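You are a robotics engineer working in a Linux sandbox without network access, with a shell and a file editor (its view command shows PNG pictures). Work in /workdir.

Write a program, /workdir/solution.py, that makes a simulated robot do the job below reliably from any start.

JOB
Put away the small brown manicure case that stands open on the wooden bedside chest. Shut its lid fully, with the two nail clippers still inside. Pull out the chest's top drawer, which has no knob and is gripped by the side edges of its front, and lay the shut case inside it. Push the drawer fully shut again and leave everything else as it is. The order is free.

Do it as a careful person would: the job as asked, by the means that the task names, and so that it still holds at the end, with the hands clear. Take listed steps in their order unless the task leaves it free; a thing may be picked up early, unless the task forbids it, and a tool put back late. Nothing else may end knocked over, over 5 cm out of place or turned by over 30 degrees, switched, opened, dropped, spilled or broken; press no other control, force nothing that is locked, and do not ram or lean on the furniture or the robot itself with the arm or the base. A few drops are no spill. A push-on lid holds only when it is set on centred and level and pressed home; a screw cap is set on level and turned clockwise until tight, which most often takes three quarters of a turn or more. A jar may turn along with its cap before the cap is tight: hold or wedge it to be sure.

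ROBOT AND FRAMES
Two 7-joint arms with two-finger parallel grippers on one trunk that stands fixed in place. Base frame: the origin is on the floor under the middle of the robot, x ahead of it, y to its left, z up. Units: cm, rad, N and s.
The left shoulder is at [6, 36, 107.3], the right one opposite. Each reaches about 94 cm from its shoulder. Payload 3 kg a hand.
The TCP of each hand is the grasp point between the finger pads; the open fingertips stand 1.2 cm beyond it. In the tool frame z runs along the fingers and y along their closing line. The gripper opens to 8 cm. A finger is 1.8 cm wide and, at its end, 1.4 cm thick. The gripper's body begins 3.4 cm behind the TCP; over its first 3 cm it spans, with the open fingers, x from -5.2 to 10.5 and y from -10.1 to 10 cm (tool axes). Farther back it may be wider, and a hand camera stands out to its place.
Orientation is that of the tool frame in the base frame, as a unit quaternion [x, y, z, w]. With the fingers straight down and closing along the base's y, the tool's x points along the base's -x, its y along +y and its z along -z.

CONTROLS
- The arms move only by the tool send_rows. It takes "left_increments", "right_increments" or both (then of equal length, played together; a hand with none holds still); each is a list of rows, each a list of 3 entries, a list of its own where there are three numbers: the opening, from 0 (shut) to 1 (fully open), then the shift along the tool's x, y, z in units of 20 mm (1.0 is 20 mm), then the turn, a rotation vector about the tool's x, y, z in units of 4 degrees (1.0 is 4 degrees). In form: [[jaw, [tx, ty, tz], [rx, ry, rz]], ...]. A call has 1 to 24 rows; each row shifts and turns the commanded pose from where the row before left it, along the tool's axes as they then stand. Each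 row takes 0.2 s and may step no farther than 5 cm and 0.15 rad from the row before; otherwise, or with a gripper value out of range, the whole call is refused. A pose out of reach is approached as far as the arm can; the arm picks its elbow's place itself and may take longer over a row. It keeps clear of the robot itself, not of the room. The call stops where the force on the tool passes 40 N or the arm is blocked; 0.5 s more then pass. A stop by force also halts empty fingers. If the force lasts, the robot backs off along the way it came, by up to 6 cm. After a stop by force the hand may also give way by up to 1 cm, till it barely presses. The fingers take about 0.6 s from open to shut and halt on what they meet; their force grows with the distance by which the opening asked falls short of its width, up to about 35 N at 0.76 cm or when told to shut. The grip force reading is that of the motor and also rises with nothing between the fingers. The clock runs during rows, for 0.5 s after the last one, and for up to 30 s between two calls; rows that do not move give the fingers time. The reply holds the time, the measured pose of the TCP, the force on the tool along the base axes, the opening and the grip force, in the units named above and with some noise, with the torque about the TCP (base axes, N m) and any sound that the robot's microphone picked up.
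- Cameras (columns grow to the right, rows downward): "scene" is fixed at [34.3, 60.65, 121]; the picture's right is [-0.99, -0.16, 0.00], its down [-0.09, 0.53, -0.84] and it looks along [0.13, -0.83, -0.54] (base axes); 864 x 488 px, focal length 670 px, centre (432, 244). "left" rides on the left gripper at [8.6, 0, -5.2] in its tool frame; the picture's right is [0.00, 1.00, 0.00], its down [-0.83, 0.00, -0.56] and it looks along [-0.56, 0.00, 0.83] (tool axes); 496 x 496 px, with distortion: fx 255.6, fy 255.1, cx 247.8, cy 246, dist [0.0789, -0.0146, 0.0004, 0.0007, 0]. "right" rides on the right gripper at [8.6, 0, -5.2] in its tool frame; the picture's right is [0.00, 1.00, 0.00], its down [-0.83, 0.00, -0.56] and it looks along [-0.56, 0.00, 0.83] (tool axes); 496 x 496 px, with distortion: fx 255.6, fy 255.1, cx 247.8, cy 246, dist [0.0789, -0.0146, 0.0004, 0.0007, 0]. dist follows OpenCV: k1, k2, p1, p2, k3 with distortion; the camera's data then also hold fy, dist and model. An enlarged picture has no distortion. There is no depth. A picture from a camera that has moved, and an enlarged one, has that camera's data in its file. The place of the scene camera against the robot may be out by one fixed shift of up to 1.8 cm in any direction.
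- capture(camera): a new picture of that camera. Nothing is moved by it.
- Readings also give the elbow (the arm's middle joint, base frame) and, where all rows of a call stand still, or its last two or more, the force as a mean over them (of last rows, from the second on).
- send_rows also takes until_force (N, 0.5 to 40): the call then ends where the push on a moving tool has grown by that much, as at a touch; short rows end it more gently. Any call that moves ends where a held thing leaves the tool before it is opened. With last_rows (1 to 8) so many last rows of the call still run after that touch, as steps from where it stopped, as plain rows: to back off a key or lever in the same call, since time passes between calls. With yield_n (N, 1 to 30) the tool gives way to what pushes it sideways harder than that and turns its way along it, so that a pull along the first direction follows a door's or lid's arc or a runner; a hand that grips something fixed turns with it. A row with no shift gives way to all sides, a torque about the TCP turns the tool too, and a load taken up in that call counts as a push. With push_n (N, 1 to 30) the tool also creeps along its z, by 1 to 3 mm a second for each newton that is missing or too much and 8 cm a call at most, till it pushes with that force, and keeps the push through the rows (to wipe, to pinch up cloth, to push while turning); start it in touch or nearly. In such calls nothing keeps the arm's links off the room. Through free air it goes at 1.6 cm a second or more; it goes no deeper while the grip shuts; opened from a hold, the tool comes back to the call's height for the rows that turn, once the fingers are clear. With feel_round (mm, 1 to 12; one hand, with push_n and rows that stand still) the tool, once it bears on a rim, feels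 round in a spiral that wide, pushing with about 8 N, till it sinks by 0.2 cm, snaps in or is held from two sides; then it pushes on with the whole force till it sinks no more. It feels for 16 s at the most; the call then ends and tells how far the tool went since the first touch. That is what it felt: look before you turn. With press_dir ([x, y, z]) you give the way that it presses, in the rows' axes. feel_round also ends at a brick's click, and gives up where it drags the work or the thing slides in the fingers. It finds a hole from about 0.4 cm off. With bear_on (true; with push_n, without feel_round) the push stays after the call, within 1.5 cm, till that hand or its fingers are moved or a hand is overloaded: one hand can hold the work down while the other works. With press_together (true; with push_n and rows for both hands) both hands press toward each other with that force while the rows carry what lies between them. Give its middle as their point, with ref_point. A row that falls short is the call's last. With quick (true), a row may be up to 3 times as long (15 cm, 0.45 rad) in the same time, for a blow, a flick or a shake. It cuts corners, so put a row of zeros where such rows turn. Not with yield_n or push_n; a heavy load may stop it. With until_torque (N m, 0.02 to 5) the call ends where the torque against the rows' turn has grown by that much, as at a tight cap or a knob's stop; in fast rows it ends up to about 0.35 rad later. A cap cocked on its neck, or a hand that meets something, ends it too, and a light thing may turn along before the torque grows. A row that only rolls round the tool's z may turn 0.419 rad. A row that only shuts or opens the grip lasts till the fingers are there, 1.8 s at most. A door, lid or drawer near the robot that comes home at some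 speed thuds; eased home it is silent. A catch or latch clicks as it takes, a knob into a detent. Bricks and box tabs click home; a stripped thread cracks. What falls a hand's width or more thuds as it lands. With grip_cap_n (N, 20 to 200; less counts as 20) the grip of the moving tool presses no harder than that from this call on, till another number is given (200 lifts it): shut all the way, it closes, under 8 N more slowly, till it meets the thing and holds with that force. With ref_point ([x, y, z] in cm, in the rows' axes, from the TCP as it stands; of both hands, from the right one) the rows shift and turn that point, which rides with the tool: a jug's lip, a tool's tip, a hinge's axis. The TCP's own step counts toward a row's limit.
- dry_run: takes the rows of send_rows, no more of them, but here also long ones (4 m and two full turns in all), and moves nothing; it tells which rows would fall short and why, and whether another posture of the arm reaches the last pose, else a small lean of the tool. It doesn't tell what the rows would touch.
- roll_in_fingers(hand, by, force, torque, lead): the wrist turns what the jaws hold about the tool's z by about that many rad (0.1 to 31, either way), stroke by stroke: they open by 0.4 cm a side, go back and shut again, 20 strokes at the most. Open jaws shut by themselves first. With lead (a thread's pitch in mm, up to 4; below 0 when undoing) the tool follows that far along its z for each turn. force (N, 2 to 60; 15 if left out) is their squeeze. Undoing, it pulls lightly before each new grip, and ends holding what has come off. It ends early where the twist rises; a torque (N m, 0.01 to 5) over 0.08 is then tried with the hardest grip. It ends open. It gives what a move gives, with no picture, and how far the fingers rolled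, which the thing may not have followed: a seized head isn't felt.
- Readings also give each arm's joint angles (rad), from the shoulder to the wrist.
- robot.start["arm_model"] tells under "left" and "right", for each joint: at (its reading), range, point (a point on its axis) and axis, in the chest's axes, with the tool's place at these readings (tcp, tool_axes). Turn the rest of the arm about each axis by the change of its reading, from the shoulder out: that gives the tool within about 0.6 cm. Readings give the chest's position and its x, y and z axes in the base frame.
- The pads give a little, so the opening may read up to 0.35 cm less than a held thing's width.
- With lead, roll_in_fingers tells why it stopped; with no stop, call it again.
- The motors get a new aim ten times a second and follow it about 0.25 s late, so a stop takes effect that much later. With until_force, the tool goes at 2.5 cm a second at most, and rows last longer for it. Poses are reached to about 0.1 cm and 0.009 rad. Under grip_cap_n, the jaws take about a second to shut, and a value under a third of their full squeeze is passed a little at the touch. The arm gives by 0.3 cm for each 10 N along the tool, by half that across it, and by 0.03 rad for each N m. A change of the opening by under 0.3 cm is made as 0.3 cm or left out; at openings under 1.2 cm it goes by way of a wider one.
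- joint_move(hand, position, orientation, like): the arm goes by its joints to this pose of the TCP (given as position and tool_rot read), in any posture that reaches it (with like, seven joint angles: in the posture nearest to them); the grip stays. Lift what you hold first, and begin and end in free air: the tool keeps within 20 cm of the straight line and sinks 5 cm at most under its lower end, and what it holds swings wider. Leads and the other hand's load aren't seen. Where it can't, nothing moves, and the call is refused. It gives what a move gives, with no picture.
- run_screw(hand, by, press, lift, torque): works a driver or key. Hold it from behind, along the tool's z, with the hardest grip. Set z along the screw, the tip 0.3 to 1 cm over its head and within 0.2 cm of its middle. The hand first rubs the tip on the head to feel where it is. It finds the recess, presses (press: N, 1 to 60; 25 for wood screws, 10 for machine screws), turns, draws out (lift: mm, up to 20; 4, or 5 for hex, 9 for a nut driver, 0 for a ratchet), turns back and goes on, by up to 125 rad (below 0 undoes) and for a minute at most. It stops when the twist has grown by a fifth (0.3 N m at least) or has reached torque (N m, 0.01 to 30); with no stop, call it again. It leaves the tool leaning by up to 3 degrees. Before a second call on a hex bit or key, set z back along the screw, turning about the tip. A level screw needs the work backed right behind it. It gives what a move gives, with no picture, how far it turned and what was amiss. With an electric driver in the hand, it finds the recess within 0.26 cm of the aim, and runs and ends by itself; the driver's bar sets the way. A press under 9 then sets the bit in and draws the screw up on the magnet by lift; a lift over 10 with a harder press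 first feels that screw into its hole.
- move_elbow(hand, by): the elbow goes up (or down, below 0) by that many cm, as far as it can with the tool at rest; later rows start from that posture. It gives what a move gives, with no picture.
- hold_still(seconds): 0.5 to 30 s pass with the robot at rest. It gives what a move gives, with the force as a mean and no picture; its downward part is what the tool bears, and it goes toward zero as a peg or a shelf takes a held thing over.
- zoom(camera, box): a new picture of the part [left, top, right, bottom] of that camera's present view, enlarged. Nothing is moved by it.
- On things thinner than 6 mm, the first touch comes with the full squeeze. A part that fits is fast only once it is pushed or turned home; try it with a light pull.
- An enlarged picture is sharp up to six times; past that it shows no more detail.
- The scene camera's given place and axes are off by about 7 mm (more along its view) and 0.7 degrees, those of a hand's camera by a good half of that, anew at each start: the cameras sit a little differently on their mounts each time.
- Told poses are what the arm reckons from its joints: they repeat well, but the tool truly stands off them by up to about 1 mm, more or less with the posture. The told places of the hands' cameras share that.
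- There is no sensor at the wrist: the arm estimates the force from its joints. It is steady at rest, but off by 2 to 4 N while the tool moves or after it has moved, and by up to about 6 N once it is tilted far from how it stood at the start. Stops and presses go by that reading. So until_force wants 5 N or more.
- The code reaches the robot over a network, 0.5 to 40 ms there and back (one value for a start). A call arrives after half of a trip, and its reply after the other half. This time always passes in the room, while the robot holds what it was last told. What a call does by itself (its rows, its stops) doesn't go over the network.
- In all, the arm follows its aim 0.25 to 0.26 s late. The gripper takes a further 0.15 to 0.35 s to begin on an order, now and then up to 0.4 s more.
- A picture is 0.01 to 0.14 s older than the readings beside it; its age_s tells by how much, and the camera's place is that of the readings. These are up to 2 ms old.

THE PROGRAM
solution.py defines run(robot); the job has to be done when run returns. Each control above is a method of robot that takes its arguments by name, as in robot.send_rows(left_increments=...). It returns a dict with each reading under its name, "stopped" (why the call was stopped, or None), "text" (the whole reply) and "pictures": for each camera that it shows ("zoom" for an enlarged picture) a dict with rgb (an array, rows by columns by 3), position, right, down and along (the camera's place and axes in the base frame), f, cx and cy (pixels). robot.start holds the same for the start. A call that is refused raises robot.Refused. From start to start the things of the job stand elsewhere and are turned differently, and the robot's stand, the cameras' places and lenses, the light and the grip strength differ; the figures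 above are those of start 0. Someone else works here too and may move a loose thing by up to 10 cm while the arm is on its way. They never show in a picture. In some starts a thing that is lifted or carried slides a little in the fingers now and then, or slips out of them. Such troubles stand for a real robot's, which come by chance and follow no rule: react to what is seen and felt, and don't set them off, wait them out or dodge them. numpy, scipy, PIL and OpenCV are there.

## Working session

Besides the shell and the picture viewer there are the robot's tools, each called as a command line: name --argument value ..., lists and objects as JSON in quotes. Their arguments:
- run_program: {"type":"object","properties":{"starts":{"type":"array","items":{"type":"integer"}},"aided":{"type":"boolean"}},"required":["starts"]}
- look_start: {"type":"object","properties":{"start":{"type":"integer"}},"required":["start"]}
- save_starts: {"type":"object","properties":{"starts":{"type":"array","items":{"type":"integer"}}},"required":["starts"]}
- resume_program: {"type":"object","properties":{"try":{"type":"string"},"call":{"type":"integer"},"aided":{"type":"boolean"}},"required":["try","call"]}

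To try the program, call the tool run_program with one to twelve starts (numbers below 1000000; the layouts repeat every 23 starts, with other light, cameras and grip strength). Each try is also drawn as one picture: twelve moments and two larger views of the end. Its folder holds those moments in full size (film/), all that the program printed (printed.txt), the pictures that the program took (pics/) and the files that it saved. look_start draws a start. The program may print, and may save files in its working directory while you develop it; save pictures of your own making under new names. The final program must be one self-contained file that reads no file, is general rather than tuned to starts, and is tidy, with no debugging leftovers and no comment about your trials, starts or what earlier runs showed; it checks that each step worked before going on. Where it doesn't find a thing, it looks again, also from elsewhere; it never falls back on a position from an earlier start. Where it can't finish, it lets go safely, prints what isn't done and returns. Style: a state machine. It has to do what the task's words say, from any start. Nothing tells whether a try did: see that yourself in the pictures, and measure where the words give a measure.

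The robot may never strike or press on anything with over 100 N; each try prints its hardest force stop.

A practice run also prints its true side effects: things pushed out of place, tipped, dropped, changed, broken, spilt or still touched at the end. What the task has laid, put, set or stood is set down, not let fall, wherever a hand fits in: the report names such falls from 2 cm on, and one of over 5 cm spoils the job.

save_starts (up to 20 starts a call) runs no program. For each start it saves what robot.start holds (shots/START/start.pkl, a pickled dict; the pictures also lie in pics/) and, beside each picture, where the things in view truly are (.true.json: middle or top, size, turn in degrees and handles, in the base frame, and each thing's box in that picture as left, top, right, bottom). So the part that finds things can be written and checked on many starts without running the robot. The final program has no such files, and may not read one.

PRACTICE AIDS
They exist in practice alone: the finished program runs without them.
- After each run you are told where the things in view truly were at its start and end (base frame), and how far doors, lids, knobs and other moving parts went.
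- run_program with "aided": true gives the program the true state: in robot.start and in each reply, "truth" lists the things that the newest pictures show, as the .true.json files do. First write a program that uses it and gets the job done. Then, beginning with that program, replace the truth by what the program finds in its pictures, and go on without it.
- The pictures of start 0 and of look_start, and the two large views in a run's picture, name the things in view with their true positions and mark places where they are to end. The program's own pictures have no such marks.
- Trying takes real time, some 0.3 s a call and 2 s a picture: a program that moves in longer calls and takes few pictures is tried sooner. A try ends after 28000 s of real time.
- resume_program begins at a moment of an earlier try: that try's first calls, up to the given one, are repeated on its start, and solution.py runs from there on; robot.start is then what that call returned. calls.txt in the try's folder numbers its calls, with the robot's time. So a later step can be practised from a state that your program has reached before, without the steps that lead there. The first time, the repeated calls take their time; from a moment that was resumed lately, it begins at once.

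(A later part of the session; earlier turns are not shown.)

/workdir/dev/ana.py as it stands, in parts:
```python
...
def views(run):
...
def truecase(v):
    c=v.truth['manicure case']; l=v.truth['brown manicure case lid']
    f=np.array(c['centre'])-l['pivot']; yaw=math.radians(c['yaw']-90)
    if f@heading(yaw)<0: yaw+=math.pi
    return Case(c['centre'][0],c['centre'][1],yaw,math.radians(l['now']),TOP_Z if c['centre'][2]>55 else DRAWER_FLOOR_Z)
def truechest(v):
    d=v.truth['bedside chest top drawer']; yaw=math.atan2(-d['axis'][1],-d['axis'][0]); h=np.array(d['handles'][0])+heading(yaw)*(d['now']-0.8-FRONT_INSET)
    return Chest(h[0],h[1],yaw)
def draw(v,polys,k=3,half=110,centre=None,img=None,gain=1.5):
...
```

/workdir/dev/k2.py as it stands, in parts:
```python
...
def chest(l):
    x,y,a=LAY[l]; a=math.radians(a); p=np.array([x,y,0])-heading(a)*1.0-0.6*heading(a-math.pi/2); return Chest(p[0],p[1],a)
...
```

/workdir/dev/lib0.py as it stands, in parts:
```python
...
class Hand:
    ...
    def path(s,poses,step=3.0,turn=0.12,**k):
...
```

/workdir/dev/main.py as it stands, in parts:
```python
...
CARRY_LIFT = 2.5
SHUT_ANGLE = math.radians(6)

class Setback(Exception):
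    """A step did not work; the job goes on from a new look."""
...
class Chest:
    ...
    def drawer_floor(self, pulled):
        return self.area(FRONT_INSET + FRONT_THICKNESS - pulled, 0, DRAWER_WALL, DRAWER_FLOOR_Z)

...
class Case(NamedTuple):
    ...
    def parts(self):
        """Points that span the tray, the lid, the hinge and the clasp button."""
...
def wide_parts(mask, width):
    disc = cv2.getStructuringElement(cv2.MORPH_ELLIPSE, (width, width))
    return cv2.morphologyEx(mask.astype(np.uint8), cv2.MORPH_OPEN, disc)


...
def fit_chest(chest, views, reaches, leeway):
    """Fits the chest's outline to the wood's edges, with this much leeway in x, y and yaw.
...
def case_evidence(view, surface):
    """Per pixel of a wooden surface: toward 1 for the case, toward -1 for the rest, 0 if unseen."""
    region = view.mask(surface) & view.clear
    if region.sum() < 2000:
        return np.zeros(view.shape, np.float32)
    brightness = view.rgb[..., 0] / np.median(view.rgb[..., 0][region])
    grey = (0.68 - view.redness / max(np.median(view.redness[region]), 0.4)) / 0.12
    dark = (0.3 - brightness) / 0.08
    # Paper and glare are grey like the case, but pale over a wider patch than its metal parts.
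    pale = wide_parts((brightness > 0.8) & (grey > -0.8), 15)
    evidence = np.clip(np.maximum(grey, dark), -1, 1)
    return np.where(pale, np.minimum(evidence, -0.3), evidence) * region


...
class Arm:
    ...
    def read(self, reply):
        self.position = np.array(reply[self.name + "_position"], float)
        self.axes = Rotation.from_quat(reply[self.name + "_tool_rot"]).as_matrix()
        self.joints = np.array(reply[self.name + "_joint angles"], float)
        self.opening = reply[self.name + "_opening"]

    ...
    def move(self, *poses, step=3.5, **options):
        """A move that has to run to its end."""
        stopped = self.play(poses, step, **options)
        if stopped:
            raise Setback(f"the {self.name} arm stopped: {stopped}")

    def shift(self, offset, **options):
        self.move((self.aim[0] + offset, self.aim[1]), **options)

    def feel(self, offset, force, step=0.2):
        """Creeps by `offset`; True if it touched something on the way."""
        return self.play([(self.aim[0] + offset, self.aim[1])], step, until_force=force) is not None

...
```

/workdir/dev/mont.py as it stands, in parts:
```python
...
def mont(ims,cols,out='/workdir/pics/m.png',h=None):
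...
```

```bash
cd /workdir/dev; sed -n 760,1100p main.py; cat dbg.py
```

```text
    # -- states

    def survey(self):
        """Finds the chest, and the case on it."""
        if self.tries["survey"] > 1:
            for arm in self.arms:
                self.park(arm)
                self.room_views.append(arm.look())
            self.room_views[0] = View(self.robot.capture(camera="scene")["pictures"]["scene"])
        self.chest = find_chest(self.room_views)
        if self.chest is None:
            raise Setback("the chest is not in view")
        views = self.top_views(8 + 4 * self.tries["survey"])
        self.room_views += views
        self.chest, edges = fit_chest(find_chest(self.room_views) or self.chest, views, (4, 1.5, 0.8), (5, 5, 0.2))
        if not {0, 3} <= edges:
            self.chest = None
            raise Setback("the chest's front and left edge are not clear")
        self.case = self.case_in(views, TOP_Z)
        return self.inspect

    def inspect(self):
        """Looks where and how the case lies, and picks the next step by that."""
        self.case = self.case and self.close_look()
        if self.case is None:
            self.case = self.case_in(self.top_views(8 + 7 * (self.tries["inspect"] % 3)), TOP_Z)
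            if self.case is None and self.pulled:
                self.case = self.case_in(self.drawer_views(), DRAWER_FLOOR_Z)
            return self.inspect
        if not self.pressed or self.case.lid > SHUT_ANGLE:
            return self.shut_lid
        if self.laid and self.case.floor == DRAWER_FLOOR_Z:
            return self.shut_drawer
        return self.pick_case if self.pulled > FULL_PULL - 1 else self.open_drawer

    def lid_way(self, case, axes):
        """Over the case, down behind the lid, over with it to just above its rim, and down on it."""
        path = [(4.2, max(2.6, 1.5 + LID_LENGTH * math.sin(case.lid)))]
        if case.lid > 0.5:
            behind = 3.6 - LID_LENGTH * min(math.cos(case.lid), 0)
            height = LID_LENGTH * math.sin(max(case.lid, math.pi / 2)) - 1.8
            path = [(-behind, height), (0.5, 4.4), (3.0, 3.6), (4.2, 2.6)]
        points = [case.middle + (ahead - HINGE_BACK) * heading(case.yaw) + (up + HINGE_Z + FINGERTIP) * UP
                  for ahead, up in path]
        over_case = case.middle * [1, 1, 0] + UP * TRAVEL_Z
        return [(point, axes) for point in (over_case, points[0] + 4.5 * UP, *points, points[-1] - 2.5 * UP)]

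    def shut_lid(self):
        """Folds the lid over with the shut fingers and presses it till the clasp takes."""
        arm, case, self.pressed = self.arm, self.case, False
        if case.lid > 2.6:
            print("The lid lies too flat to be pushed up.")
            return None
        if case.floor == TOP_Z:
            choices = [pointing_down(arm.bearing(case.middle), lean) for lean in np.radians(range(0, 31, 5))]
        else:
            choices = [axes for axes in (pointing_down(self.chest.yaw + i * math.pi / 2) for i in range(4))
                       if min(self.drawer_clearance(*pose) for pose in self.lid_way(case, axes)) > 0.3]
        plan = best_plan(arm.plan(self.lid_way(case, axes)) for axes in choices)
        if plan is None and case.floor == TOP_Z:
            return self.drag_case
        self.begin(plan)
        _, above, *fold, _ = self.lid_way(self.confirm_case(), arm.aim[1])
        arm.jaw = 0.0
        try:
            arm.move(above, step=1.5)
            arm.move(*fold, step=0.5, until_force=9)
            touched = arm.feel(-2.5 * UP, 10)
            lid_top = arm.position[2] - FINGERTIP - case.floor
        finally:
            arm.shift(3 * UP)
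        if not touched or abs(lid_top - CASE_HEIGHT) > 0.6:
            raise Setback("the lid was not felt at its shut height")
        self.pressed = True
        return self.inspect

    def drag_case(self):
        """Draws a case that lies too far off toward the shoulder, with the fingertips on it."""
        arm, case = self.arm, self.case
        bearing = arm.bearing(case.middle)
        spot = case.middle + UP * (CASE_HEIGHT + FINGERTIP) - 1.5 * heading(bearing)
        self.begin(best_plan(arm.plan([(spot + rise * UP, pointing_down(bearing, lean)) for rise in (10, -1)])
                             for lean in np.radians(range(0, 46, 5))))
        self.confirm_case()
        arm.jaw = 0.0
        try:
            arm.shift(-5 * UP, step=1)
            if not arm.feel(-7 * UP, 8, step=0.3):
                raise Setback("the case was not felt")
            arm.shift(-5 * heading(bearing), step=0.5, push_n=6)
        finally:
            arm.shift(3 * UP)
        return self.inspect

    def edge_way(self, axes, goal):
        """To look at the front's left edge, beside it, round it, out to `goal` with it, and away."""
        chest, lean = self.chest, math.acos(min(-axes[2, 2], 1))
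        level = chest.at(FRONT_INSET + FRONT_THICKNESS / 2 - self.pulled,
                         SIDE_INSET - finger_lead(axes, chest.right), EDGE_TOP_Z - 1.8 * lean)
        beside, inside = level - 1.8 * chest.right, level + GROOVE_DEPTH * chest.right
        pull = (self.pulled - goal) * chest.back
        points = beside + 1.5 * chest.back + 2 * UP, beside, inside, inside + pull, beside + pull
        return [(point, axes) for point in points] + [raised((points[-1], axes), TRAVEL_Z)]

    def edge_plans(self, leans, goal):
        """Ways with the fingers leaning toward the chest's side, the camera on either side of them."""
        chest = self.chest
        for slant, lean, arm, roll in itertools.product(
                (0, 0.12), np.radians(leans), self.arms_near(chest.at(0, 0)), (0, math.pi)):
            axes = turn(chest.right, slant) @ pointing_down(chest.yaw - math.pi / 2, lean) @ turn(UP, roll)
            yield arm.plan(self.edge_way(axes, goal))

    def open_drawer(self):
        """Pinches the front's side edge and pulls: first from the groove behind it, then upright."""
        in_groove = self.pulled < FIRST_PULL - 1
        leans, goal = ((40, 35, 30, 25), FIRST_PULL) if in_groove else ((0, 15), FULL_PULL)
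        arm = self.begin(best_plan(self.edge_plans(leans, goal)))
        if not self.pulled:
            self.chest, _ = fit_chest(self.chest, [arm.look()], (1.2, 0.6), (0.5, 0.5, 1e-6))
        chest, (beside, axes) = self.chest, self.edge_way(arm.aim[1], goal)[1]
        search = (0, 0.45, -0.45)[(self.tries["open_drawer"] - 1) % 3] * (not self.pulled) * chest.back
        arm.jaw = EDGE_OPENING / FULL_OPENING
        try:
            arm.move((beside + search, axes), (beside + search + 0.8 * chest.right, axes), step=0.5)
            if arm.feel((1 + GROOVE_DEPTH + 0.4 * in_groove) * chest.right, 7, step=0.15):
                if (arm.position - beside) @ chest.right < 1.8 + 0.4:
                    raise Setback("the finger did not get behind the drawer's front")
                arm.shift(-0.2 * chest.right)
            self.pull_edge(goal)
        finally:
            arm.set_jaws(EDGE_OPENING)
            arm.shift(((beside - arm.aim[0]) @ chest.right) * chest.right, step=1)
        return self.inspect if self.pulled > FULL_PULL - 1 else self.open_drawer

    def pull_edge(self, goal):
        """Pulls in stages, each from where the runners have led the hand, so that no side load builds up."""
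        arm, back = self.arm, self.chest.back
        arm.set_jaws(0)
        middle = self.chest.at(FRONT_INSET + FRONT_THICKNESS / 2, 0)
        axes = arm.aim[1]
        while True:
            if not FRONT_THICKNESS - 0.4 < arm.opening < FRONT_THICKNESS + 0.9:
                raise Setback("the drawer's edge is not between the fingers")
            self.pulled = max(0.0, (middle - arm.position) @ back)
            if self.pulled > goal - 0.4:
                return
            stage, step = (1.5, 0.3) if self.pulled < 1 else (min(9, goal + 0.1 - self.pulled), 1)
            before = arm.position
            stopped = arm.play([(before - stage * back, axes)], step)
            if stopped:
                self.pulled += (before - arm.position) @ back
                raise Setback(f"the drawer does not follow: {stopped}")

    def grasps(self):
        """Poses across the case's width, beside its clasp button; the easiest first."""
        case, bearing = self.case, self.arm.bearing(self.case.middle)
        yaws = sorted((case.yaw + math.pi / 2, case.yaw - math.pi / 2), key=lambda yaw: abs(wrap(yaw - bearing)))
        for lean, yaw, side in itertools.product(np.radians((0, 6, 12)), yaws, (-1, 1)):
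            point = case.middle + side * CLASP_OFFSET * heading(yaw) + GRASP_HEIGHT * UP
            if case.floor == TOP_Z or self.drawer_clearance(point, pointing_down(yaw, lean)) > 0.3:
                yield point, yaw, lean

    def resting_poses(self, lean):
        """Poses that hold the case on the drawer's floor, as near its front as the hand fits in."""
        for quarter, aside in itertools.product((0, -1), (0, -4, 4, -7.5, 7.5)):
            axes = pointing_down(self.chest.yaw + quarter * math.pi / 2, lean)
            for back in np.arange(-self.pulled, 0, 0.25):
                point = self.chest.at(back, CHEST_WIDTH / 2 + aside, DRAWER_FLOOR_Z + GRASP_HEIGHT)
                if self.drawer_clearance(point, axes) > 1.3:
                    yield point, axes
                    break

    def carrying_plans(self):
        """Ways from above the case down to it, low over top and drawer, and down to the drawer's floor."""
        for point, yaw, lean in self.grasps():
            taking = [(point + rise * UP, pointing_down(yaw, lean)) for rise in (8, 0, CARRY_LIFT)]
            if self.arm.plan(taking).slack > LEAST_SLACK:
                for rest in self.resting_poses(lean):
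                    yield self.arm.plan(taking + [raised(rest, point[2] + CARRY_LIFT), rest])

    def holds_case(self):
        return CASE_WIDTH - 0.6 < self.arm.opening < CASE_WIDTH + 1.2

    def pick_case(self):
        """Takes the shut case across its width."""
        planned, plan = self.case, best_plan(self.carrying_plans())
        if plan is None:
            return self.drag_case if planned.floor == TOP_Z else self.shut_drawer
        arm = self.begin(plan)
        _, (point, axes), _, *self.carry = plan.way
        self.case = self.confirm_case()
        swing = turn(UP, self.case.yaw - planned.yaw)
        point, axes = self.case.middle + swing @ (point - planned.middle), swing @ axes
        self.laid = False
        try:
            arm.move((point + 3.5 * UP, axes), step=1.5)
            arm.move((point, axes), step=0.4, until_force=8)
            arm.set_jaws(0)
            if not self.holds_case():
                raise Setback("the case is not between the fingers")
        except Setback:
            arm.set_jaws(FULL_OPENING)
            raise
        return self.lay_case

    def lay_case(self):
        """Carries the case into the drawer, and lets go once it bears on the floor."""
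        arm, case, (point, axes) = self.arm, self.case, self.arm.aim
        over_rest, (rest, rest_axes) = self.carry
        try:
            for pose, step in (((point + CARRY_LIFT * UP, axes), 0.8), (over_rest, 2), ((rest + 3 * UP, rest_axes), 2)):
                arm.move(pose, step=step, swing=0.1)
                if not self.holds_case():
                    raise Setback("the case slipped from the fingers")
            self.laid = arm.feel(-3.8 * UP, 7)
        except Setback:
            self.case = None
            if self.holds_case():
                arm.feel(-UP * (arm.position[2] - rest[2] + 0.5), 7, step=0.4)
            raise
        finally:
            arm.set_jaws(FULL_OPENING)
        swing = rest_axes @ axes.T
        x, y, _ = rest + swing @ (case.middle - point)
        self.case = Case(x, y, case.yaw + math.atan2(swing[1, 0], swing[0, 0]), 0.0, DRAWER_FLOOR_Z)
        arm.shift(3 * UP, step=1)
        return self.inspect

    def pushing_plans(self):
        """Ways for the fingertips to push on the front's face, near its top and away from the lock."""
        chest = self.chest
        arms = self.arms_near(chest.at(0, CHEST_WIDTH / 4))
        for arm, lean, right, roll in itertools.product(arms, (0.35, 0.2), (14, 22, 6, 30), (0, math.pi)):
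            axes = pointing_down(chest.yaw, lean) @ turn(UP, roll)
            home = chest.at(FRONT_INSET - finger_lead(axes, chest.back), right, EDGE_TOP_Z - 0.6)
            before = home - (self.pulled + 2.5) * chest.back
            yield arm.plan([(before + 5 * UP, axes), (before, axes), (home, axes)])

    def shut_drawer(self):
        """Pushes the drawer in, and eases it home till a further push moves it no more."""
        plan = best_plan(self.pushing_plans(), 2 * GOOD_SLACK)
        arm, back = self.begin(plan), self.chest.back
        _, before, (home, axes) = plan.way
        arm.set_jaws(0)
        arm.move(before, step=1, until_force=10)
        try:
            arm.move((before[0] + 3 * back, axes), step=0.3)
            if self.pulled > 3:
                arm.move((home - 2 * back, axes), step=1)
            for _ in range(4):
                left = (home - arm.position) @ back
                stopped = arm.feel((left + 1) * back, 12, step=0.15)
                if stopped and left - (home - arm.position) @ back < 0.15:
                    break
        finally:
            self.pulled = max(0.0, (home - arm.position) @ back)
            arm.shift(-2.5 * back, step=1)
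        if self.pulled > 0.6:
            raise Setback("the drawer did not go home")
        self.pulled = 0.0
        return None

    def finish(self):
        """Takes the hands clear and tells what is left undone."""
        for arm in sorted(self.arms, key=lambda arm: arm is not self.arm):
            try:
                self.park(arm)
            except (Setback, self.robot.Refused) as trouble:
                print(f"finish: {trouble}")
        undone = [text for text, done in (
            ("the lid is not shut", self.pressed),
            ("the case has not been laid in the drawer", self.laid),
            ("the drawer is not shut", not self.pulled)) if not done]
        print("Not done: " + "; ".join(undone) if undone else "The shut case lies in the shut drawer.")


def run(robot):
    Job(robot).run()


# ======================= DEBUG =======================
import pickle as _pk, time as _time
np.set_printoptions(precision=2,suppress=True,linewidth=200)
_T={}; _LOG=[]; _OUT=open('log.txt','w') if False else None
def _p(*a): _LINES.append(' '.join(str(x) for x in a))
_LINES=[]
class _R:
    def __init__(s,r): s._r=r; s.start=r.start; s.Refused=r.Refused; s.n=0; s.last=r.start; s._t(r.start)
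    def _t(s,d):
        for t in d.get('truth',[]) or []: _T[t['name']]=t
    def __getattr__(s,name):
        f=getattr(s._r,name)
        def g(**k):
            d=f(**k); s.n+=1; s._t(d)
            if name=='capture':
                c=k['camera']; _LOG.append(dict(n=s.n,cam=c,pic=d['pictures'][c],pos=s.last.get(c+'_position'),rot=s.last.get(c+'_tool_rot'),truth=dict(_T)))
                _p(s.n,'capture',c)
            elif name=='send_rows':
                s.last=d
                h='left' if 'left_increments' in k else 'right'
                ex=[l[:110] for l in d['text'].split('\n') if not l.startswith(('left','right','chest','time_s'))]
                _p(s.n,'t',d['time_s'],h,len(k[h+'_increments']),{a:b for a,b in k.items() if 'incr' not in a} or '',d[h+'_position'],'F',d[h+'_force'],'o',d[h+'_opening'],'q',np.array(d[h+'_joint angles']),'el',np.round(d[h+'_elbow']),ex or '')
            elif name=='joint_move':
                s.last=d; h=k['hand']; ex=[l[:200] for l in d['text'].split('\n') if not l.startswith(('left','right','chest','time_s'))]
                _p(s.n,'t',d['time_s'],h,'0 JOINT',d[h+'_position'],'like',np.array(k['like']),'q',np.array(d[h+'_joint angles']),ex)
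            else: _p(s.n,name,d['text'][:300])
            return d
        return g
def _truecase():
    c=_T.get('manicure case'); l=_T.get('brown manicure case lid')
    return c and l and (c['centre'],c['yaw']-90,l['now'],c.get('tilt'))
_fit_case0=fit_case
def fit_case(views,surface,guess=None):
    t=_time.time(); c,o=_fit_case0(views,surface,guess); tc=_truecase(); e=''
    if c and tc: e='ERR %.2f %.2f yaw %.1f lid %.1f'%(c.x-tc[0][0],c.y-tc[0][1],(math.degrees(c.yaw)-tc[1]+90)%180-90,math.degrees(c.lid)-tc[2])
    _p('  CASE n=%d'%len(views),c and '%.2f %.2f yaw %.1f lid %.1f z %.1f'%(c.x,c.y,math.degrees(c.yaw),math.degrees(c.lid),c.floor),'iou %.3f'%o,e,'(%.1fs)'%(_time.time()-t)); return c,o
_fit_chest0=fit_chest
def fit_chest(chest,views,*a):
    c,e=_fit_chest0(chest,views,*a); d=_T.get('bedside chest top drawer'); er=''
    if d:
        yaw=math.atan2(-d['axis'][1],-d['axis'][0]); h=np.array(d['handles'][0])+heading(yaw)*d['now']; v=c.at(0,0)-h
        er='ERR back %.2f right %.2f yaw %.2f'%(v@heading(yaw)+0.8+FRONT_INSET,v@heading(yaw-math.pi/2),math.degrees(c.yaw-yaw))
    _p('  CHEST n=%d'%len(views),'%.2f %.2f %.2f'%(c.x,c.y,math.degrees(c.yaw)),e,er); return c,e
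_cs0=camera_shift
def camera_shift(*a):
    r=_cs0(*a); _p('  CAL %.2f'%r[0],r[1]); return r
_bp0=best_plan
def best_plan(plans,*a):
    t=_time.time(); seen=[]
    def g():
        for p in plans: seen.append(round(float(p.slack),2)); yield p
    p=_bp0(g(),*a)
    if p is None or len(seen)>1 or p.posture is not None or p.slack<0.25:
        _p('  PLAN',seen,p and (p.arm.name,'lean %.0f'%math.degrees(math.acos(min(1,-p.way[0][1][2,2]))),'slack %.2f'%p.slack,p.posture),'(%.1fs)'%(_time.time()-t))
    return p
def _wrap(name):
    f=getattr(Job,name)
    def g(self):
        _p('STATE',name)
        try: return f(self)
        except Exception as e: _p('  EXC',repr(e)); raise
    g.__name__=name; setattr(Job,name,g)
for _n in list(Job.TRIES)+['finish']: _wrap(_n)
_run0=run
def run(robot):
    _LOG.clear(); _LINES.clear(); _T.clear()
    try: _run0(_R(robot))
    finally:
        open('log.txt','w').write('\n'.join(_LINES)+'\n')
        _pk.dump(dict(start={k:v for k,v in robot.start.items()},log=_LOG),open('log.pkl','wb'))
```

```bash
cd /workdir/dev; cat t1.py ana.py mont.py; cat ../runs/010_start8/log.txt | cut -c1-260
```

```text
from ana import *
V=views('../runs/008_start0')
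ims=[]
for n in (55,57,59,7,18,44):
    v=V[n]; ch=truechest(v)
    e=case_evidence(v,ch.drawer_floor(26) if n>50 else ch.top(.4)); ims.append(np.repeat(((e+1)*127).astype(np.uint8)[...,None],3,2))
mont(ims,3)
for ns in ((3,5),(7,9),(11,),(18,20),(40,42),(44,),(55,57),(59,),(66,68),(77,80),(88,90),(99,101)):
    vs=[V[n] for n in ns]; ch=truechest(vs[0]); print(ns,*fit_case(vs,ch.drawer_floor(26) if ns[0]>50 else ch.top(.4)))
from main import *
import main, pickle, glob
from mont import mont
np.set_printoptions(precision=2,suppress=True,linewidth=200)
class Fake:
    def __init__(s,st): s.start=st
def views(run):
    D=pickle.load(open(run+'/log.pkl','rb')); st=D['start']; arms={n:Arm(Fake(st),n) for n in ('left','right')}
    for n,a in arms.items(): a.view(st['pictures'][n])
    out={}
    for e in D['log']:
        if e['cam']=='scene': continue
        a=arms[e['cam']]; a.position=np.array(e['pos']); a.axes=Rotation.from_quat(e['rot']).as_matrix()
        v=a.view(e['pic']); v.truth=e['truth']; v.cam=e['cam']; v.tool=(a.position,a.axes); out[e['n']]=v
    return out
def truecase(v):
    c=v.truth['manicure case']; l=v.truth['brown manicure case lid']
    f=np.array(c['centre'])-l['pivot']; yaw=math.radians(c['yaw']-90)
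    if f@heading(yaw)<0: yaw+=math.pi
    return Case(c['centre'][0],c['centre'][1],yaw,math.radians(l['now']),TOP_Z if c['centre'][2]>55 else DRAWER_FLOOR_Z)
def truechest(v):
    d=v.truth['bedside chest top drawer']; yaw=math.atan2(-d['axis'][1],-d['axis'][0]); h=np.array(d['handles'][0])+heading(yaw)*(d['now']-0.8-FRONT_INSET)
    return Chest(h[0],h[1],yaw)
def draw(v,polys,k=3,half=110,centre=None,img=None,gain=1.5):
    im=np.clip((v.rgb-6)*gain,0,255).astype(np.uint8) if img is None else img
    im=cv2.resize(im,None,fx=k,fy=k,interpolation=cv2.INTER_CUBIC)
    for P in polys:
        uv=(v.project(P)+.5)*k-.5; cv2.polylines(im,[cv2.convexHull(np.round(uv).astype(np.int32))],True,(0,255,255))
    if centre is not None:
        u,w=((v.project(centre))*k).astype(int); h=half*k; im=np.pad(im,((h,h),(h,h),(0,0)))[max(w,0):max(w,0)+2*h,max(u,0):max(u,0)+2*h]
    return im
import sys,pickle,numpy as np
from PIL import Image
def mont(ims,cols,out='/workdir/pics/m.png',h=None):
    ims=[Image.fromarray(i) if isinstance(i,np.ndarray) else i for i in ims]
    if h: ims=[i.resize((int(i.width*h/i.height),h),Image.LANCZOS) for i in ims]
    rows=[ims[i:i+cols] for i in range(0,len(ims),cols)]
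    W=Image.new('RGB',(max(sum(i.width for i in r) for r in rows),sum(max(i.height for i in r) for r in rows)))
    y=0
    for r in rows:
        x=0
        for i in r: W.paste(i,(x,y)); x+=i.width
        y+=max(i.height for i in r)
    W.save(out)
if __name__=='__main__':
    S=pickle.load(open(sys.argv[1]+'/shots.pkl','rb')); mont([S[k]['rgb'] for k in sys.argv[3:]],int(sys.argv[2]))
  CAL 0.71 [ 0.05  0.2  -0.78]
  CAL 0.74 [-0.04 -0.54 -0.3 ]
STATE survey
1 t 3.3 right 10  [43.99, -36.01, 92.23] F [1.1, 3.7, 0.8] o 8.01 q [ 0.04 -0.24 -0.04  2.78 -0.02  0.6   0.01] el [  7. -36. 140.] 
2 t 6.9 left 15  [73.05, 14.42, 83.06] F [0.0, -0.3, -0.3] o 8.01 q [ 0.08  0.8   0.29  1.54 -0.27  0.84 -1.04] el [ 34.  32. 124.] 
3 capture left
4 t 12.0 left 23  [73.07, 14.39, 82.98] F [0.1, -0.2, -0.2] o 8.01 q [ 0.44  0.79 -0.15  1.54  0.15  0.83  1.11] el [ 32.  25. 124.] 
5 capture left
  CHEST n=2 46.94 23.17 45.08 {0, 1, 2, 3} ERR back -0.27 right -0.66 yaw 0.08
  CASE n=2 68.41 8.04 yaw 139.1 lid 83.7 z 59.1 iou 0.972 ERR 0.01 -0.06 yaw 0.1 lid -1.4 (0.5s)
STATE inspect
6 t 15.6 left 8  [68.42, 7.97, 73.03] F [1.1, 1.2, -0.7] o 8.01 q [ 0.43  0.92 -0.01  1.58  0.01  0.63  0.6 ] el [ 33.  24. 120.] 
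7 capture left
8 t 18.7 left 13  [68.45, 7.97, 72.99] F [0.3, 1.2, -1.0] o 8.01 q [ 0.23  0.94  0.21  1.57 -0.29  0.65 -0.43] el [ 35.  27. 119.] 
9 capture left
  CASE n=2 68.35 8.02 yaw 138.6 lid 83.7 z 59.1 iou 0.967 ERR -0.05 -0.08 yaw -0.4 lid -1.4 (0.4s)
STATE shut_lid
10 t 21.1 left 7  [68.33, 7.96, 73.0] F [2.4, 0.4, -1.0] o 8.01 q [ 0.33  0.93  0.11  1.58 -0.14  0.64  0.08] el [ 34.  25. 120.] 
11 capture left
  CASE n=1 68.40 8.05 yaw 138.6 lid 83.7 z 59.1 iou 0.984 ERR 0.00 -0.05 yaw -0.4 lid -1.4 (0.0s)
12 t 22.6 left 5  [73.56, 3.51, 70.28] F [0.3, 1.6, 1.6] o 0.0 q [ 0.38  1.21  0.11  1.11 -0.13  0.83  0.08] el [ 36.  23. 111.] 
13 t 28.0 left 24 {'until_force': 9} [68.52, 7.91, 64.9] F [0.0, 1.7, -0.1] o 0.0 q [ 0.34  1.13  0.09  1.44 -0.14  0.58  0.08] el [ 36.  25. 113.] 
14 t 29.3 left 4 {'until_force': 9} [67.62, 8.61, 63.89] F [0.7, 0.3, 0.4] o 0.0 q [ 0.34  1.13  0.09  1.48 -0.15  0.54  0.08] el [ 36.  25. 113.] 
15 t 32.1 left 13 {'until_force': 10} [67.63, 8.63, 62.42] F [0.0, 0.8, 1.1] o 0.0 q [ 0.34  1.17  0.09  1.45 -0.15  0.53  0.08] el [ 36.  25. 112.] ['heard: click', 'stopped in row 11 (left hand): the force on the tool changed by as much as was asked; the com
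16 t 32.8 left 1  [67.56, 8.69, 65.36] F [0.5, -0.1, -0.3] o 0.0 q [ 0.33  1.09  0.09  1.52 -0.15  0.55  0.08] el [ 36.  25. 115.] 
STATE inspect
17 t 35.4 left 10  [68.35, 8.06, 73.07] F [0.1, 1.0, -1.0] o 8.01 q [ 0.43  0.92 -0.01  1.59  0.01  0.63  0.6 ] el [ 33.  23. 120.] 
18 capture left
19 t 38.3 left 12  [68.34, 8.06, 73.05] F [0.5, -1.2, 0.1] o 8.01 q [ 0.24  0.94  0.21  1.58 -0.28  0.65 -0.43] el [ 35.  27. 120.] 
20 capture left
  CASE n=2 68.45 8.05 yaw 138.9 lid 0.6 z 59.1 iou 0.984 ERR -0.05 -0.05 yaw -0.1 lid -0.4 (0.3s)
STATE open_drawer
  PLAN [0.08, 0.1, -1.0, -1.0, 0.09, 0.07, -1.0, -1.0, 0.11, 0.1, -1.0, -1.0, 0.18, 0.17, -1.0, -1.0, -0.02, -0.0, -1.0, -1.0, -0.02, -0.05, -1.0, -1.0, -0.01, -0.03, -1.0, -1.0, 0.04, 0.02, -1.0, -1.0] ('left', 'lean 25', 'slack 0.18', array([ 0.85,  0.27, -0
21 t 40.5 left 3  [68.25, 7.99, 81.11] F [1.1, -0.9, -0.2] o 8.01 q [ 0.21  0.77  0.24  1.65 -0.25  0.75 -0.45] el [ 33.  28. 124.] 
22 t 44.1 left 0 JOINT [46.61, 26.96, 81.07] like [ 0.85  0.27 -0.52  2.6   1.88  0.32 -2.25] q [ 0.82  0.26 -0.5   2.6   1.89  0.31 -2.25] []
23 t 46.0 left 7  [46.65, 26.99, 57.31] F [-1.2, 0.3, 1.0] o 8.01 q [ 0.76  1.07 -0.4   2.19  2.45  0.68 -2.62] el [ 31.  17. 116.] 
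24 capture left
  CHEST n=1 47.05 23.25 45.08 {4} ERR back -0.14 right -0.64 yaw 0.08
25 t 48.0 left 7  [46.26, 25.48, 55.41] F [-1.6, 0.7, 0.4] o 2.8 q [ 0.78  1.12 -0.38  2.15  2.5   0.67 -2.62] el [ 31.  16. 114.] 
26 t 51.7 left 19 {'until_force': 7} [47.37, 24.45, 55.42] F [-1.0, -0.5, 0.8] o 2.8 q [ 0.79  1.12 -0.37  2.11  2.49  0.63 -2.58] el [ 30.  15. 114.] ['stopped in row 16 (left hand): the force on the tool changed by as much as was asked; the commanded pose no
27 t 52.4 left 1  [47.21, 24.54, 55.4] F [-0.5, -1.1, 0.0] o 2.8 q [ 0.79  1.12 -0.37  2.11  2.49  0.63 -2.59] el [ 30.  15. 114.] 
28 t 53.7 left 1  [47.22, 24.53, 55.42] F [0.8, -1.4, -0.1] o 1.68 q [ 0.79  1.12 -0.37  2.11  2.48  0.64 -2.59] el [ 31.  16. 114.] 
29 t 55.5 left 6  [46.23, 23.53, 55.39] F [4.4, 0.5, -0.4] o 1.68 q [ 0.81  1.11 -0.36  2.13  2.52  0.63 -2.6 ] el [ 30.  15. 114.] 
30 t 57.2 left 6  [42.19, 19.51, 55.42] F [4.5, -0.1, 0.6] o 1.68 q [ 0.91  1.09 -0.32  2.18  2.67  0.61 -2.64] el [ 27.  13. 115.] 
31 t 58.9 left 1  [42.19, 19.51, 55.42] F [0.2, -0.5, 0.5] o 2.8 q [ 0.91  1.09 -0.32  2.18  2.66  0.61 -2.64] el [ 28.  13. 115.] 
32 t 60.1 left 3  [40.61, 20.98, 55.44] F [0.8, 0.4, 0.7] o 2.8 q [ 0.92  1.09 -0.33  2.24  2.69  0.67 -2.67] el [ 27.  13. 115.] 
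STATE open_drawer
  PLAN [0.28] ('left', 'lean 0', 'slack 0.28', array([ 1.82,  0.63, -1.21,  2.64,  1.21,  0.63, -1.24])) (0.1s)
33 t 62.3 left 8  [40.56, 21.09, 81.03] F [0.5, -0.9, 0.7] o 8.01 q [ 0.96  0.2  -0.41  2.66  2.23  0.21 -2.41] el [ 17.  27. 137.] 
34 t 64.6 left 0 JOINT [42.03, 21.78, 81.11] like [ 1.82  0.63 -1.21  2.64  1.21  0.63 -1.24] q [ 1.78  0.57 -1.19  2.65  1.16  0.58 -1.21] []
35 t 66.6 left 7  [42.03, 21.76, 58.18] F [0.5, -1.0, 0.5] o 8.01 q [ 1.3   1.18 -0.57  2.21  1.87  0.55 -1.65] el [ 19.   6. 113.] 
36 t 68.5 left 7  [41.61, 20.15, 56.16] F [-0.4, 1.0, 1.1] o 2.77 q [ 1.3   1.22 -0.53  2.15  1.89  0.53 -1.62] el [ 19.   6. 111.] 
37 t 72.4 left 17 {'until_force': 7} [43.19, 18.47, 56.21] F [-0.3, -0.3, -0.2] o 2.77 q [ 1.3   1.23 -0.55  2.11  1.82  0.53 -1.54] el [ 19.   6. 111.] 
38 t 73.6 left 1  [43.21, 18.49, 56.21] F [0.3, 0.6, -0.2] o 1.68 q [ 1.3   1.23 -0.55  2.11  1.82  0.53 -1.54] el [ 19.   6. 111.] 
39 t 76.1 left 10  [36.93, 12.21, 56.21] F [5.3, 3.1, 0.7] o 1.71 q [ 1.44  1.17 -0.45  2.14  1.86  0.43 -1.43] el [ 14.   5. 113.] 
40 t 78.4 left 9  [30.63, 5.93, 56.24] F [5.0, 0.6, -0.1] o 1.71 q [ 1.53  1.12 -0.35  2.13  1.83  0.33 -1.25] el [ 10.   4. 114.] 
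41 t 79.3 left 1  [30.51, 5.86, 56.21] F [-0.2, 0.0, 0.1] o 2.8 q [ 1.53  1.12 -0.35  2.13  1.83  0.33 -1.25] el [ 10.   4. 114.] 
42 t 80.7 left 4  [28.31, 8.1, 56.22] F [0.3, -0.7, -0.8] o 2.8 q [ 1.54  1.11 -0.33  2.19  1.97  0.32 -1.38] el [  9.   4. 114.] 
STATE inspect
43 t 84.8 left 18  [68.4, 8.12, 73.11] F [-1.8, 0.3, 0.4] o 8.01 q [ 1.06  1.18 -0.8   1.52  1.    0.91  0.09] el [ 26.  11. 114.] 
44 capture left
45 t 87.8 left 12  [68.41, 8.05, 73.09] F [-0.5, 0.7, 0.9] o 8.01 q [ 0.97  1.09 -0.65  1.53  0.84  0.81 -1.04] el [ 28.  13. 116.] 
46 capture left
  CASE n=2 68.40 7.99 yaw 138.9 lid 0.0 z 59.1 iou 0.978 ERR -0.10 -0.11 yaw -0.1 lid -1.0 (0.3s)
STATE pick_case
  PLAN [0.12, 0.21] ('left', 'lean 0', 'slack 0.21', array([ 0.82,  0.8 , -0.42,  1.66,  0.43,  0.78,  1.05])) (0.2s)
47 t 89.4 left 3  [68.36, 8.12, 81.09] F [1.0, 0.3, -0.4] o 8.01 q [ 1.03  0.94 -0.74  1.61  0.78  0.9  -1.02] el [ 26.  14. 121.] 
48 t 92.9 left 0 JOINT [67.02, 6.42, 81.11] like [ 0.82  0.8  -0.42  1.66  0.43  0.78  1.05] q [ 0.8   0.79 -0.4   1.66  0.41  0.78  1.06] []
49 t 94.4 left 4  [67.04, 6.43, 68.68] F [0.3, -0.3, -0.3] o 8.01 q [ 0.73  1.05 -0.31  1.54  0.46  0.63  1.04] el [ 31.  17. 116.] 
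50 capture left
  CASE n=1 68.43 8.19 yaw 138.9 lid 1.1 z 59.1 iou 0.989 ERR -0.07 0.09 yaw -0.1 lid 0.1 (0.0s)
51 t 95.8 left 4  [67.04, 6.57, 64.23] F [0.1, 0.0, 0.8] o 8.01 q [ 0.7   1.16 -0.28  1.46  0.47  0.59  1.04] el [ 32.  17. 113.] 
52 t 98.1 left 9 {'until_force': 8} [67.01, 6.63, 60.66] F [0.1, 0.5, -1.4] o 8.01 q [ 0.68  1.25 -0.26  1.38  0.47  0.57  1.05] el [ 33.  17. 110.] 
53 t 99.9 left 1  [67.01, 6.59, 60.72] F [-0.1, 0.1, -1.2] o 5.91 q [ 0.68  1.25 -0.27  1.38  0.47  0.57  1.05] el [ 33.  17. 110.] 
STATE lay_case
54 t 101.3 left 4  [66.99, 6.6, 63.13] F [0.2, 0.0, -1.1] o 5.91 q [ 0.69  1.19 -0.27  1.44  0.47  0.58  1.05] el [ 32.  17. 112.] 
55 t 103.4 left 8  [53.33, 1.36, 63.12] F [0.3, 0.8, -0.3] o 5.91 q [ 0.89  1.   -0.21  1.84  0.55  0.35  1.04] el [ 27.  13. 118.] 
56 t 105.5 left 8  [53.33, 1.24, 48.79] F [0.0, 0.2, -0.7] o 5.91 q [ 0.83  1.41 -0.15  1.48  0.54  0.29  1.07] el [ 29.  13. 104.] 
57 t 109.5 left 19 {'until_force': 7} [53.36, 1.25, 45.92] F [-0.2, 1.9, 0.1] o 5.91 q [ 0.83  1.51 -0.15  1.37  0.53  0.3   1.09] el [ 29.  13. 101.] ['stopped in row 17 (left hand): the force on the tool changed by as much as was asked; the commanded pose no
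58 t 110.6 left 1  [53.36, 1.26, 45.91] F [-0.4, 1.1, -0.6] o 8.01 q [ 0.83  1.51 -0.15  1.37  0.53  0.3   1.09] el [ 29.  13. 101.] 
59 t 111.8 left 3  [53.36, 1.28, 48.88] F [1.2, 0.2, -0.7] o 8.01 q [ 0.83  1.41 -0.15  1.48  0.54  0.29  1.07] el [ 29.  13. 104.] 
STATE inspect
60 t 115.3 left 15  [54.97, 2.83, 73.03] F [0.4, 0.7, -1.0] o 8.01 q [ 0.76  0.74 -0.15  1.99  0.25  0.44  0.43] el [ 27.  18. 125.] 
61 capture left
62 t 118.3 left 12  [54.98, 2.84, 73.08] F [0.8, 0.0, 0.3] o 8.01 q [ 0.53  0.73  0.06  1.99 -0.09  0.43 -0.55] el [ 29.  22. 125.] 
63 capture left
  CASE n=2 54.65 2.56 yaw 134.8 lid 0.6 z 44.3 iou 0.808 ERR -0.15 -0.24 yaw 0.8 lid -0.4 (0.4s)
STATE shut_drawer
64 t 123.6 left 22  [36.9, -6.75, 60.67] F [-0.2, 0.1, -0.6] o 8.01 q [ 1.64  1.15 -0.51  1.95  0.53  0.35  1.64] el [  8.   4. 114.] 
65 t 125.3 left 1  [36.92, -6.7, 60.65] F [-0.4, 0.2, -1.0] o 0.0 q [ 1.64  1.15 -0.51  1.95  0.53  0.35  1.63] el [  8.   4. 114.] 
66 t 128.4 left 5 {'until_force': 10} [36.97, -6.71, 55.62] F [-1.3, 0.8, -1.2] o 0.0 q [ 1.42  1.2  -0.35  1.87  0.06  0.27  1.98] el [ 14.   5. 112.] 
67 t 131.0 left 10  [39.0, -4.69, 55.64] F [-4.7, -1.3, -2.2] o 0.0 q [ 1.46  1.23 -0.41  1.88  0.34  0.25  1.75] el [ 13.   4. 111.] 
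68 t 136.1 left 23  [54.71, 11.03, 55.62] F [-3.5, -1.1, -1.0] o 0.0 q [ 1.    1.24 -0.38  1.87  0.25  0.08  1.41] el [ 26.  10. 110.] 
69 t 140.8 left 22 {'until_force': 12} [56.32, 12.63, 55.65] F [-0.6, 0.3, -1.8] o 0.0 q [ 0.95  1.25 -0.38  1.86  0.24  0.07  1.37] el [ 27.  11. 110.] ['heard: thud', 'stopped in row 21 (left hand): the force on the tool changed by as much as was asked; the 
70 t 142.5 left 7 {'until_force': 12} [56.25, 12.67, 55.61] F [-1.5, 0.4, -1.1] o 0.0 q [ 0.95  1.25 -0.38  1.86  0.24  0.08  1.38] el [ 27.  11. 110.] ['stopped in row 6 (left hand): the force on the tool changed by as much as was asked; the commanded pose no
71 t 143.6 left 3  [54.52, 10.88, 55.63] F [-0.2, 1.6, -2.3] o 0.0 q [ 1.01  1.24 -0.38  1.88  0.26  0.08  1.41] el [ 26.  10. 110.] 
STATE finish
72 t 147.5 left 16  [43.82, 36.1, 92.12] F [-0.3, 0.0, -0.6] o 8.01 q [ 0.7  -0.31 -0.76  2.77 -0.37  0.63  0.27] el [  7.  43. 139.] 
73 t 148.2 left 1  [44.01, 35.94, 92.29] F [-0.1, -0.1, -1.6] o 8.01 q [ 0.71 -0.31 -0.77  2.76 -0.35  0.64  0.26] el [  7.  43. 139.] 
```

```bash
cd /workdir/dev; cat > t2.py <<'E'
from ana import *
import sys
ims=[]
for run,ns in (('010_start8',(61,63)),('010_start7',(58,60))):
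    V=views('../runs/'+run)
    for n in ns:
        v=V[n]; ch=truechest(v); c=truecase(v)
        e=case_evidence(v,ch.drawer_floor(25))
        ims.append(draw(v,c.parts(),k=3,half=70,centre=c.middle,gain=2.5))
        ims.append(draw(v,c.parts(),k=3,half=70,centre=c.middle,img=np.repeat(((e+1)*127).astype(np.uint8)[...,None],3,2)))
mont(ims,4)
E
python t2.py
```

```text
(no output)
```

View /workdir/pics/m.png

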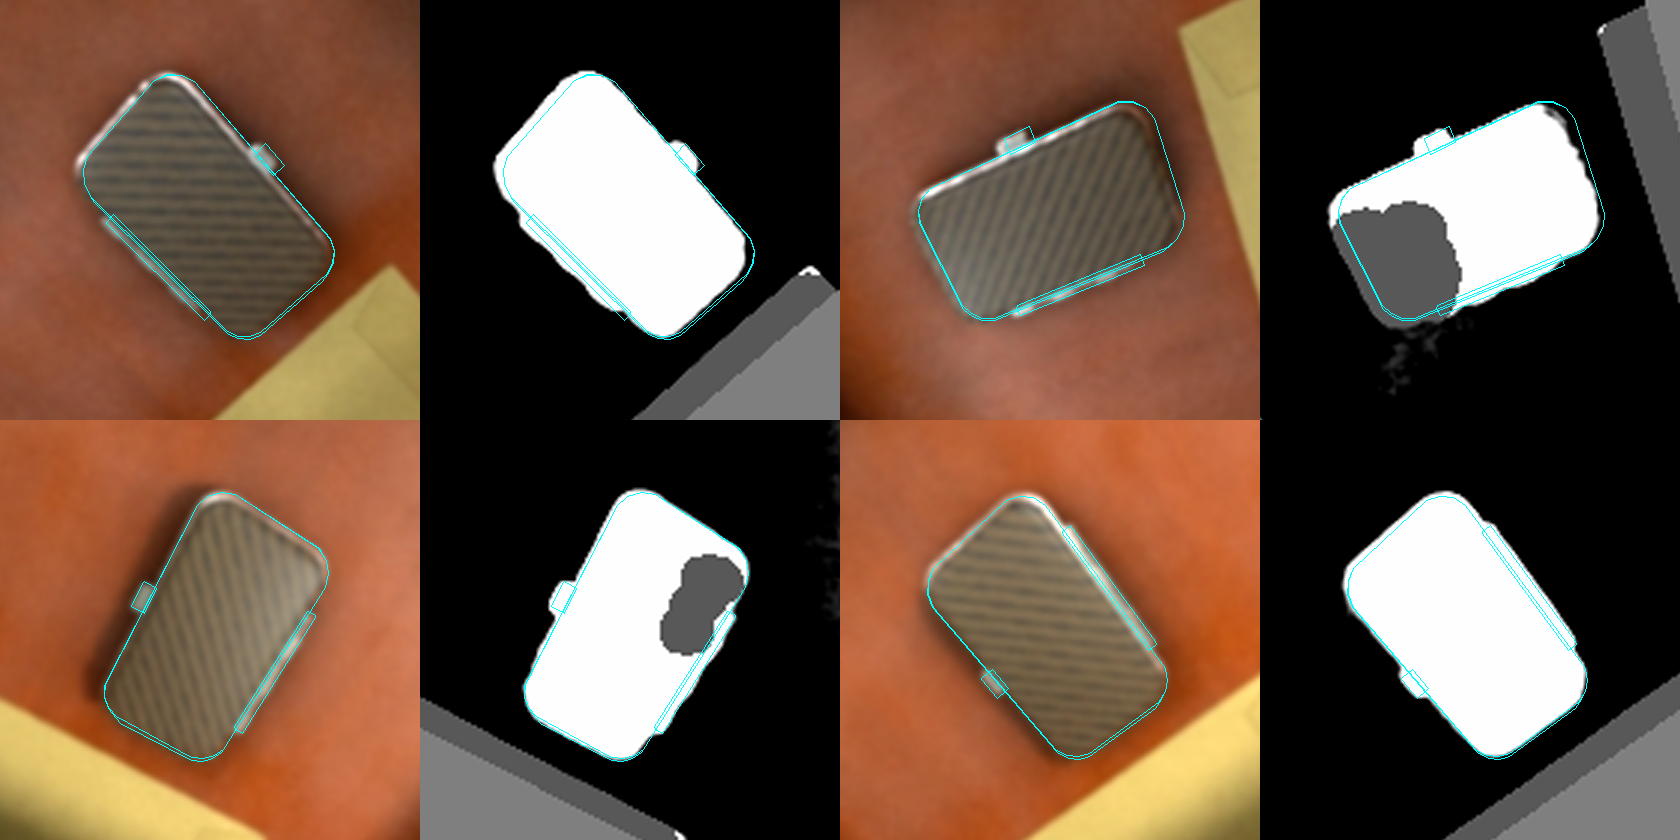

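```bash
cd /workdir/dev; cp main.py main_v2.py; python - <<'E'
s=open('main.py').read()
def rep(a,b):
    global s
    assert s.count(a)==1,(s.count(a),a)
    s=s.replace(a,b)
rep('''    # Paper and glare are grey like the case, but pale over a wider patch than its metal parts.
    pale = wide_parts((brightness > 0.8) & (grey > -0.8), 15)
    evidence = np.clip(np.maximum(grey, dark), -1, 1)
    return np.where(pale, np.minimum(evidence, -0.3), evidence) * region
''','''    # A wide pale patch is paper, or glare that may lie on anything: it tells nothing.
    pale = wide_parts((brightness > 0.8) & (grey > -0.8), 15) > 0
    return np.clip(np.maximum(grey, dark), -1, 1) * (region & ~pale)
''')
rep('''                if (arm.position - beside) @ chest.right < 1.8 + 0.4:
                    raise Setback("the finger did not get behind the drawer's front")
                arm.shift(-0.2 * chest.right)
''','''                arm.shift(-0.1 * chest.right)
''')
rep('''        if not self.pulled:
            self.chest, _ = fit_chest(''','''        flush = self.pulled < 0.5
        if flush:
            self.chest, _ = fit_chest(''')
rep('''% 3] * (not self.pulled) * chest.back''','''% 3] * flush * chest.back''')
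rep('''            if self.pulled > 3:
                arm.move((home - 2 * back, axes), step=1)
            for _ in range(4):
                left = (home - arm.position) @ back
                stopped = arm.feel((left + 1) * back, 12, step=0.15)
''','''            if self.pulled > 3:
                arm.move((home - 2 * back, axes), step=1)
                arm.move((home - 0.7 * back, axes), step=0.25)
            for _ in range(4):
                left = (home - arm.position) @ back
                stopped = arm.feel((left + 1) * back, 12, step=0.06)
''')
rep("SHUT_ANGLE = math.radians(6)","SHUT_ANGLE = math.radians(5)")
open('main.py','w').write(s)
E
cat > summ.py <<'E'
import sys,glob,re,os
for d in sorted(sum([glob.glob('/workdir/runs/%s_start*'%a) for a in sys.argv[1:]],[]),key=lambda d:(d.split('/')[-1][:3],int(d.split('start')[-1]))):
    if not os.path.exists(d+'/log.txt'): print(d,'NO LOG'); continue
    L=open(d+'/log.txt').read().split('\n'); n=int(d.split('start')[-1])
    st=[l.split()[1] for l in L if l.startswith('STATE')]
    ab={'survey':'S','inspect':'i','shut_lid':'L','drag_case':'G','open_drawer':'O','pick_case':'P','lay_case':'Y','shut_drawer':'D','finish':'F','free_case':'R'}
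    iou=[float(re.search(r'iou (\S+)',l).group(1)) for l in L if 'CASE n' in l]
    lids=[re.search(r'lid (\S+) z',l).group(1) for l in L if 'CASE n=2' in l and ' z ' in l]
    err=[re.search(r'ERR (\S+) (\S+) yaw (\S+) lid (\S+)',l) for l in L if 'CASE n' in l]; err=[list(map(float,e.groups())) for e in err if e]
    mx=[max(abs(e[i]) for e in err) for i in range(4)] if err else ''
    ch=[l.split('ERR')[1] for l in L if 'CHEST' in l and 'ERR' in l][-1:]
    heard=[m for l in L for m in re.findall(r"heard: ([^']*)",l)]
    t=[l.split()[2] for l in L if re.match(r'\d+ t ',l)][-1]
    cal=[l.split()[1] for l in L if 'CAL' in l]
    print(d.split('/')[-1],'L%d'%(n%23),''.join(ab.get(s,'?') for s in st),'t',t,'iou %.2f'%min(iou or [0]),'lid',','.join(lids),'err',mx,*ch,heard,'cal',min(cal),len(cal))
    for l in L:
        if 'EXC' in l: print('     ',l[:200])
E
cat main.py dbg.py > ../solution.py; python summ.py 010
```

```text
010_start2 L2 SiLiOOiPYiDF t 151.0 iou 0.78 lid 73.3,83.7,0.6,0.0,0.0 err [0.97, 0.32, 0.4, 11.8]  back -0.20 right -0.68 yaw 0.39 ['click'] cal 0.74 2
010_start7 L7 SiLiOOiPYiDF t 147.3 iou 0.90 lid 83.7,84.2,0.0,1.7,0.0 err [0.1, 0.12, 0.6, 1.4]  back 0.11 right -0.85 yaw -0.30 ['click', 'thud'] cal 0.73 2
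010_start8 L8 SiLiOOiPYiDF t 148.2 iou 0.81 lid 83.7,83.7,0.6,0.0,0.6 err [0.15, 0.24, 0.8, 1.4]  back -0.14 right -0.64 yaw 0.08 ['click', 'thud'] cal 0.71 2
010_start15 L15 SiLiOOiPYiDF t 143.8 iou 0.76 lid 83.1,84.2,0.0,0.0,0.0 err [0.31, 0.36, 0.9, 1.9]  back -0.21 right 0.06 yaw 0.33 ['click', 'thud'] cal 0.72 2
```

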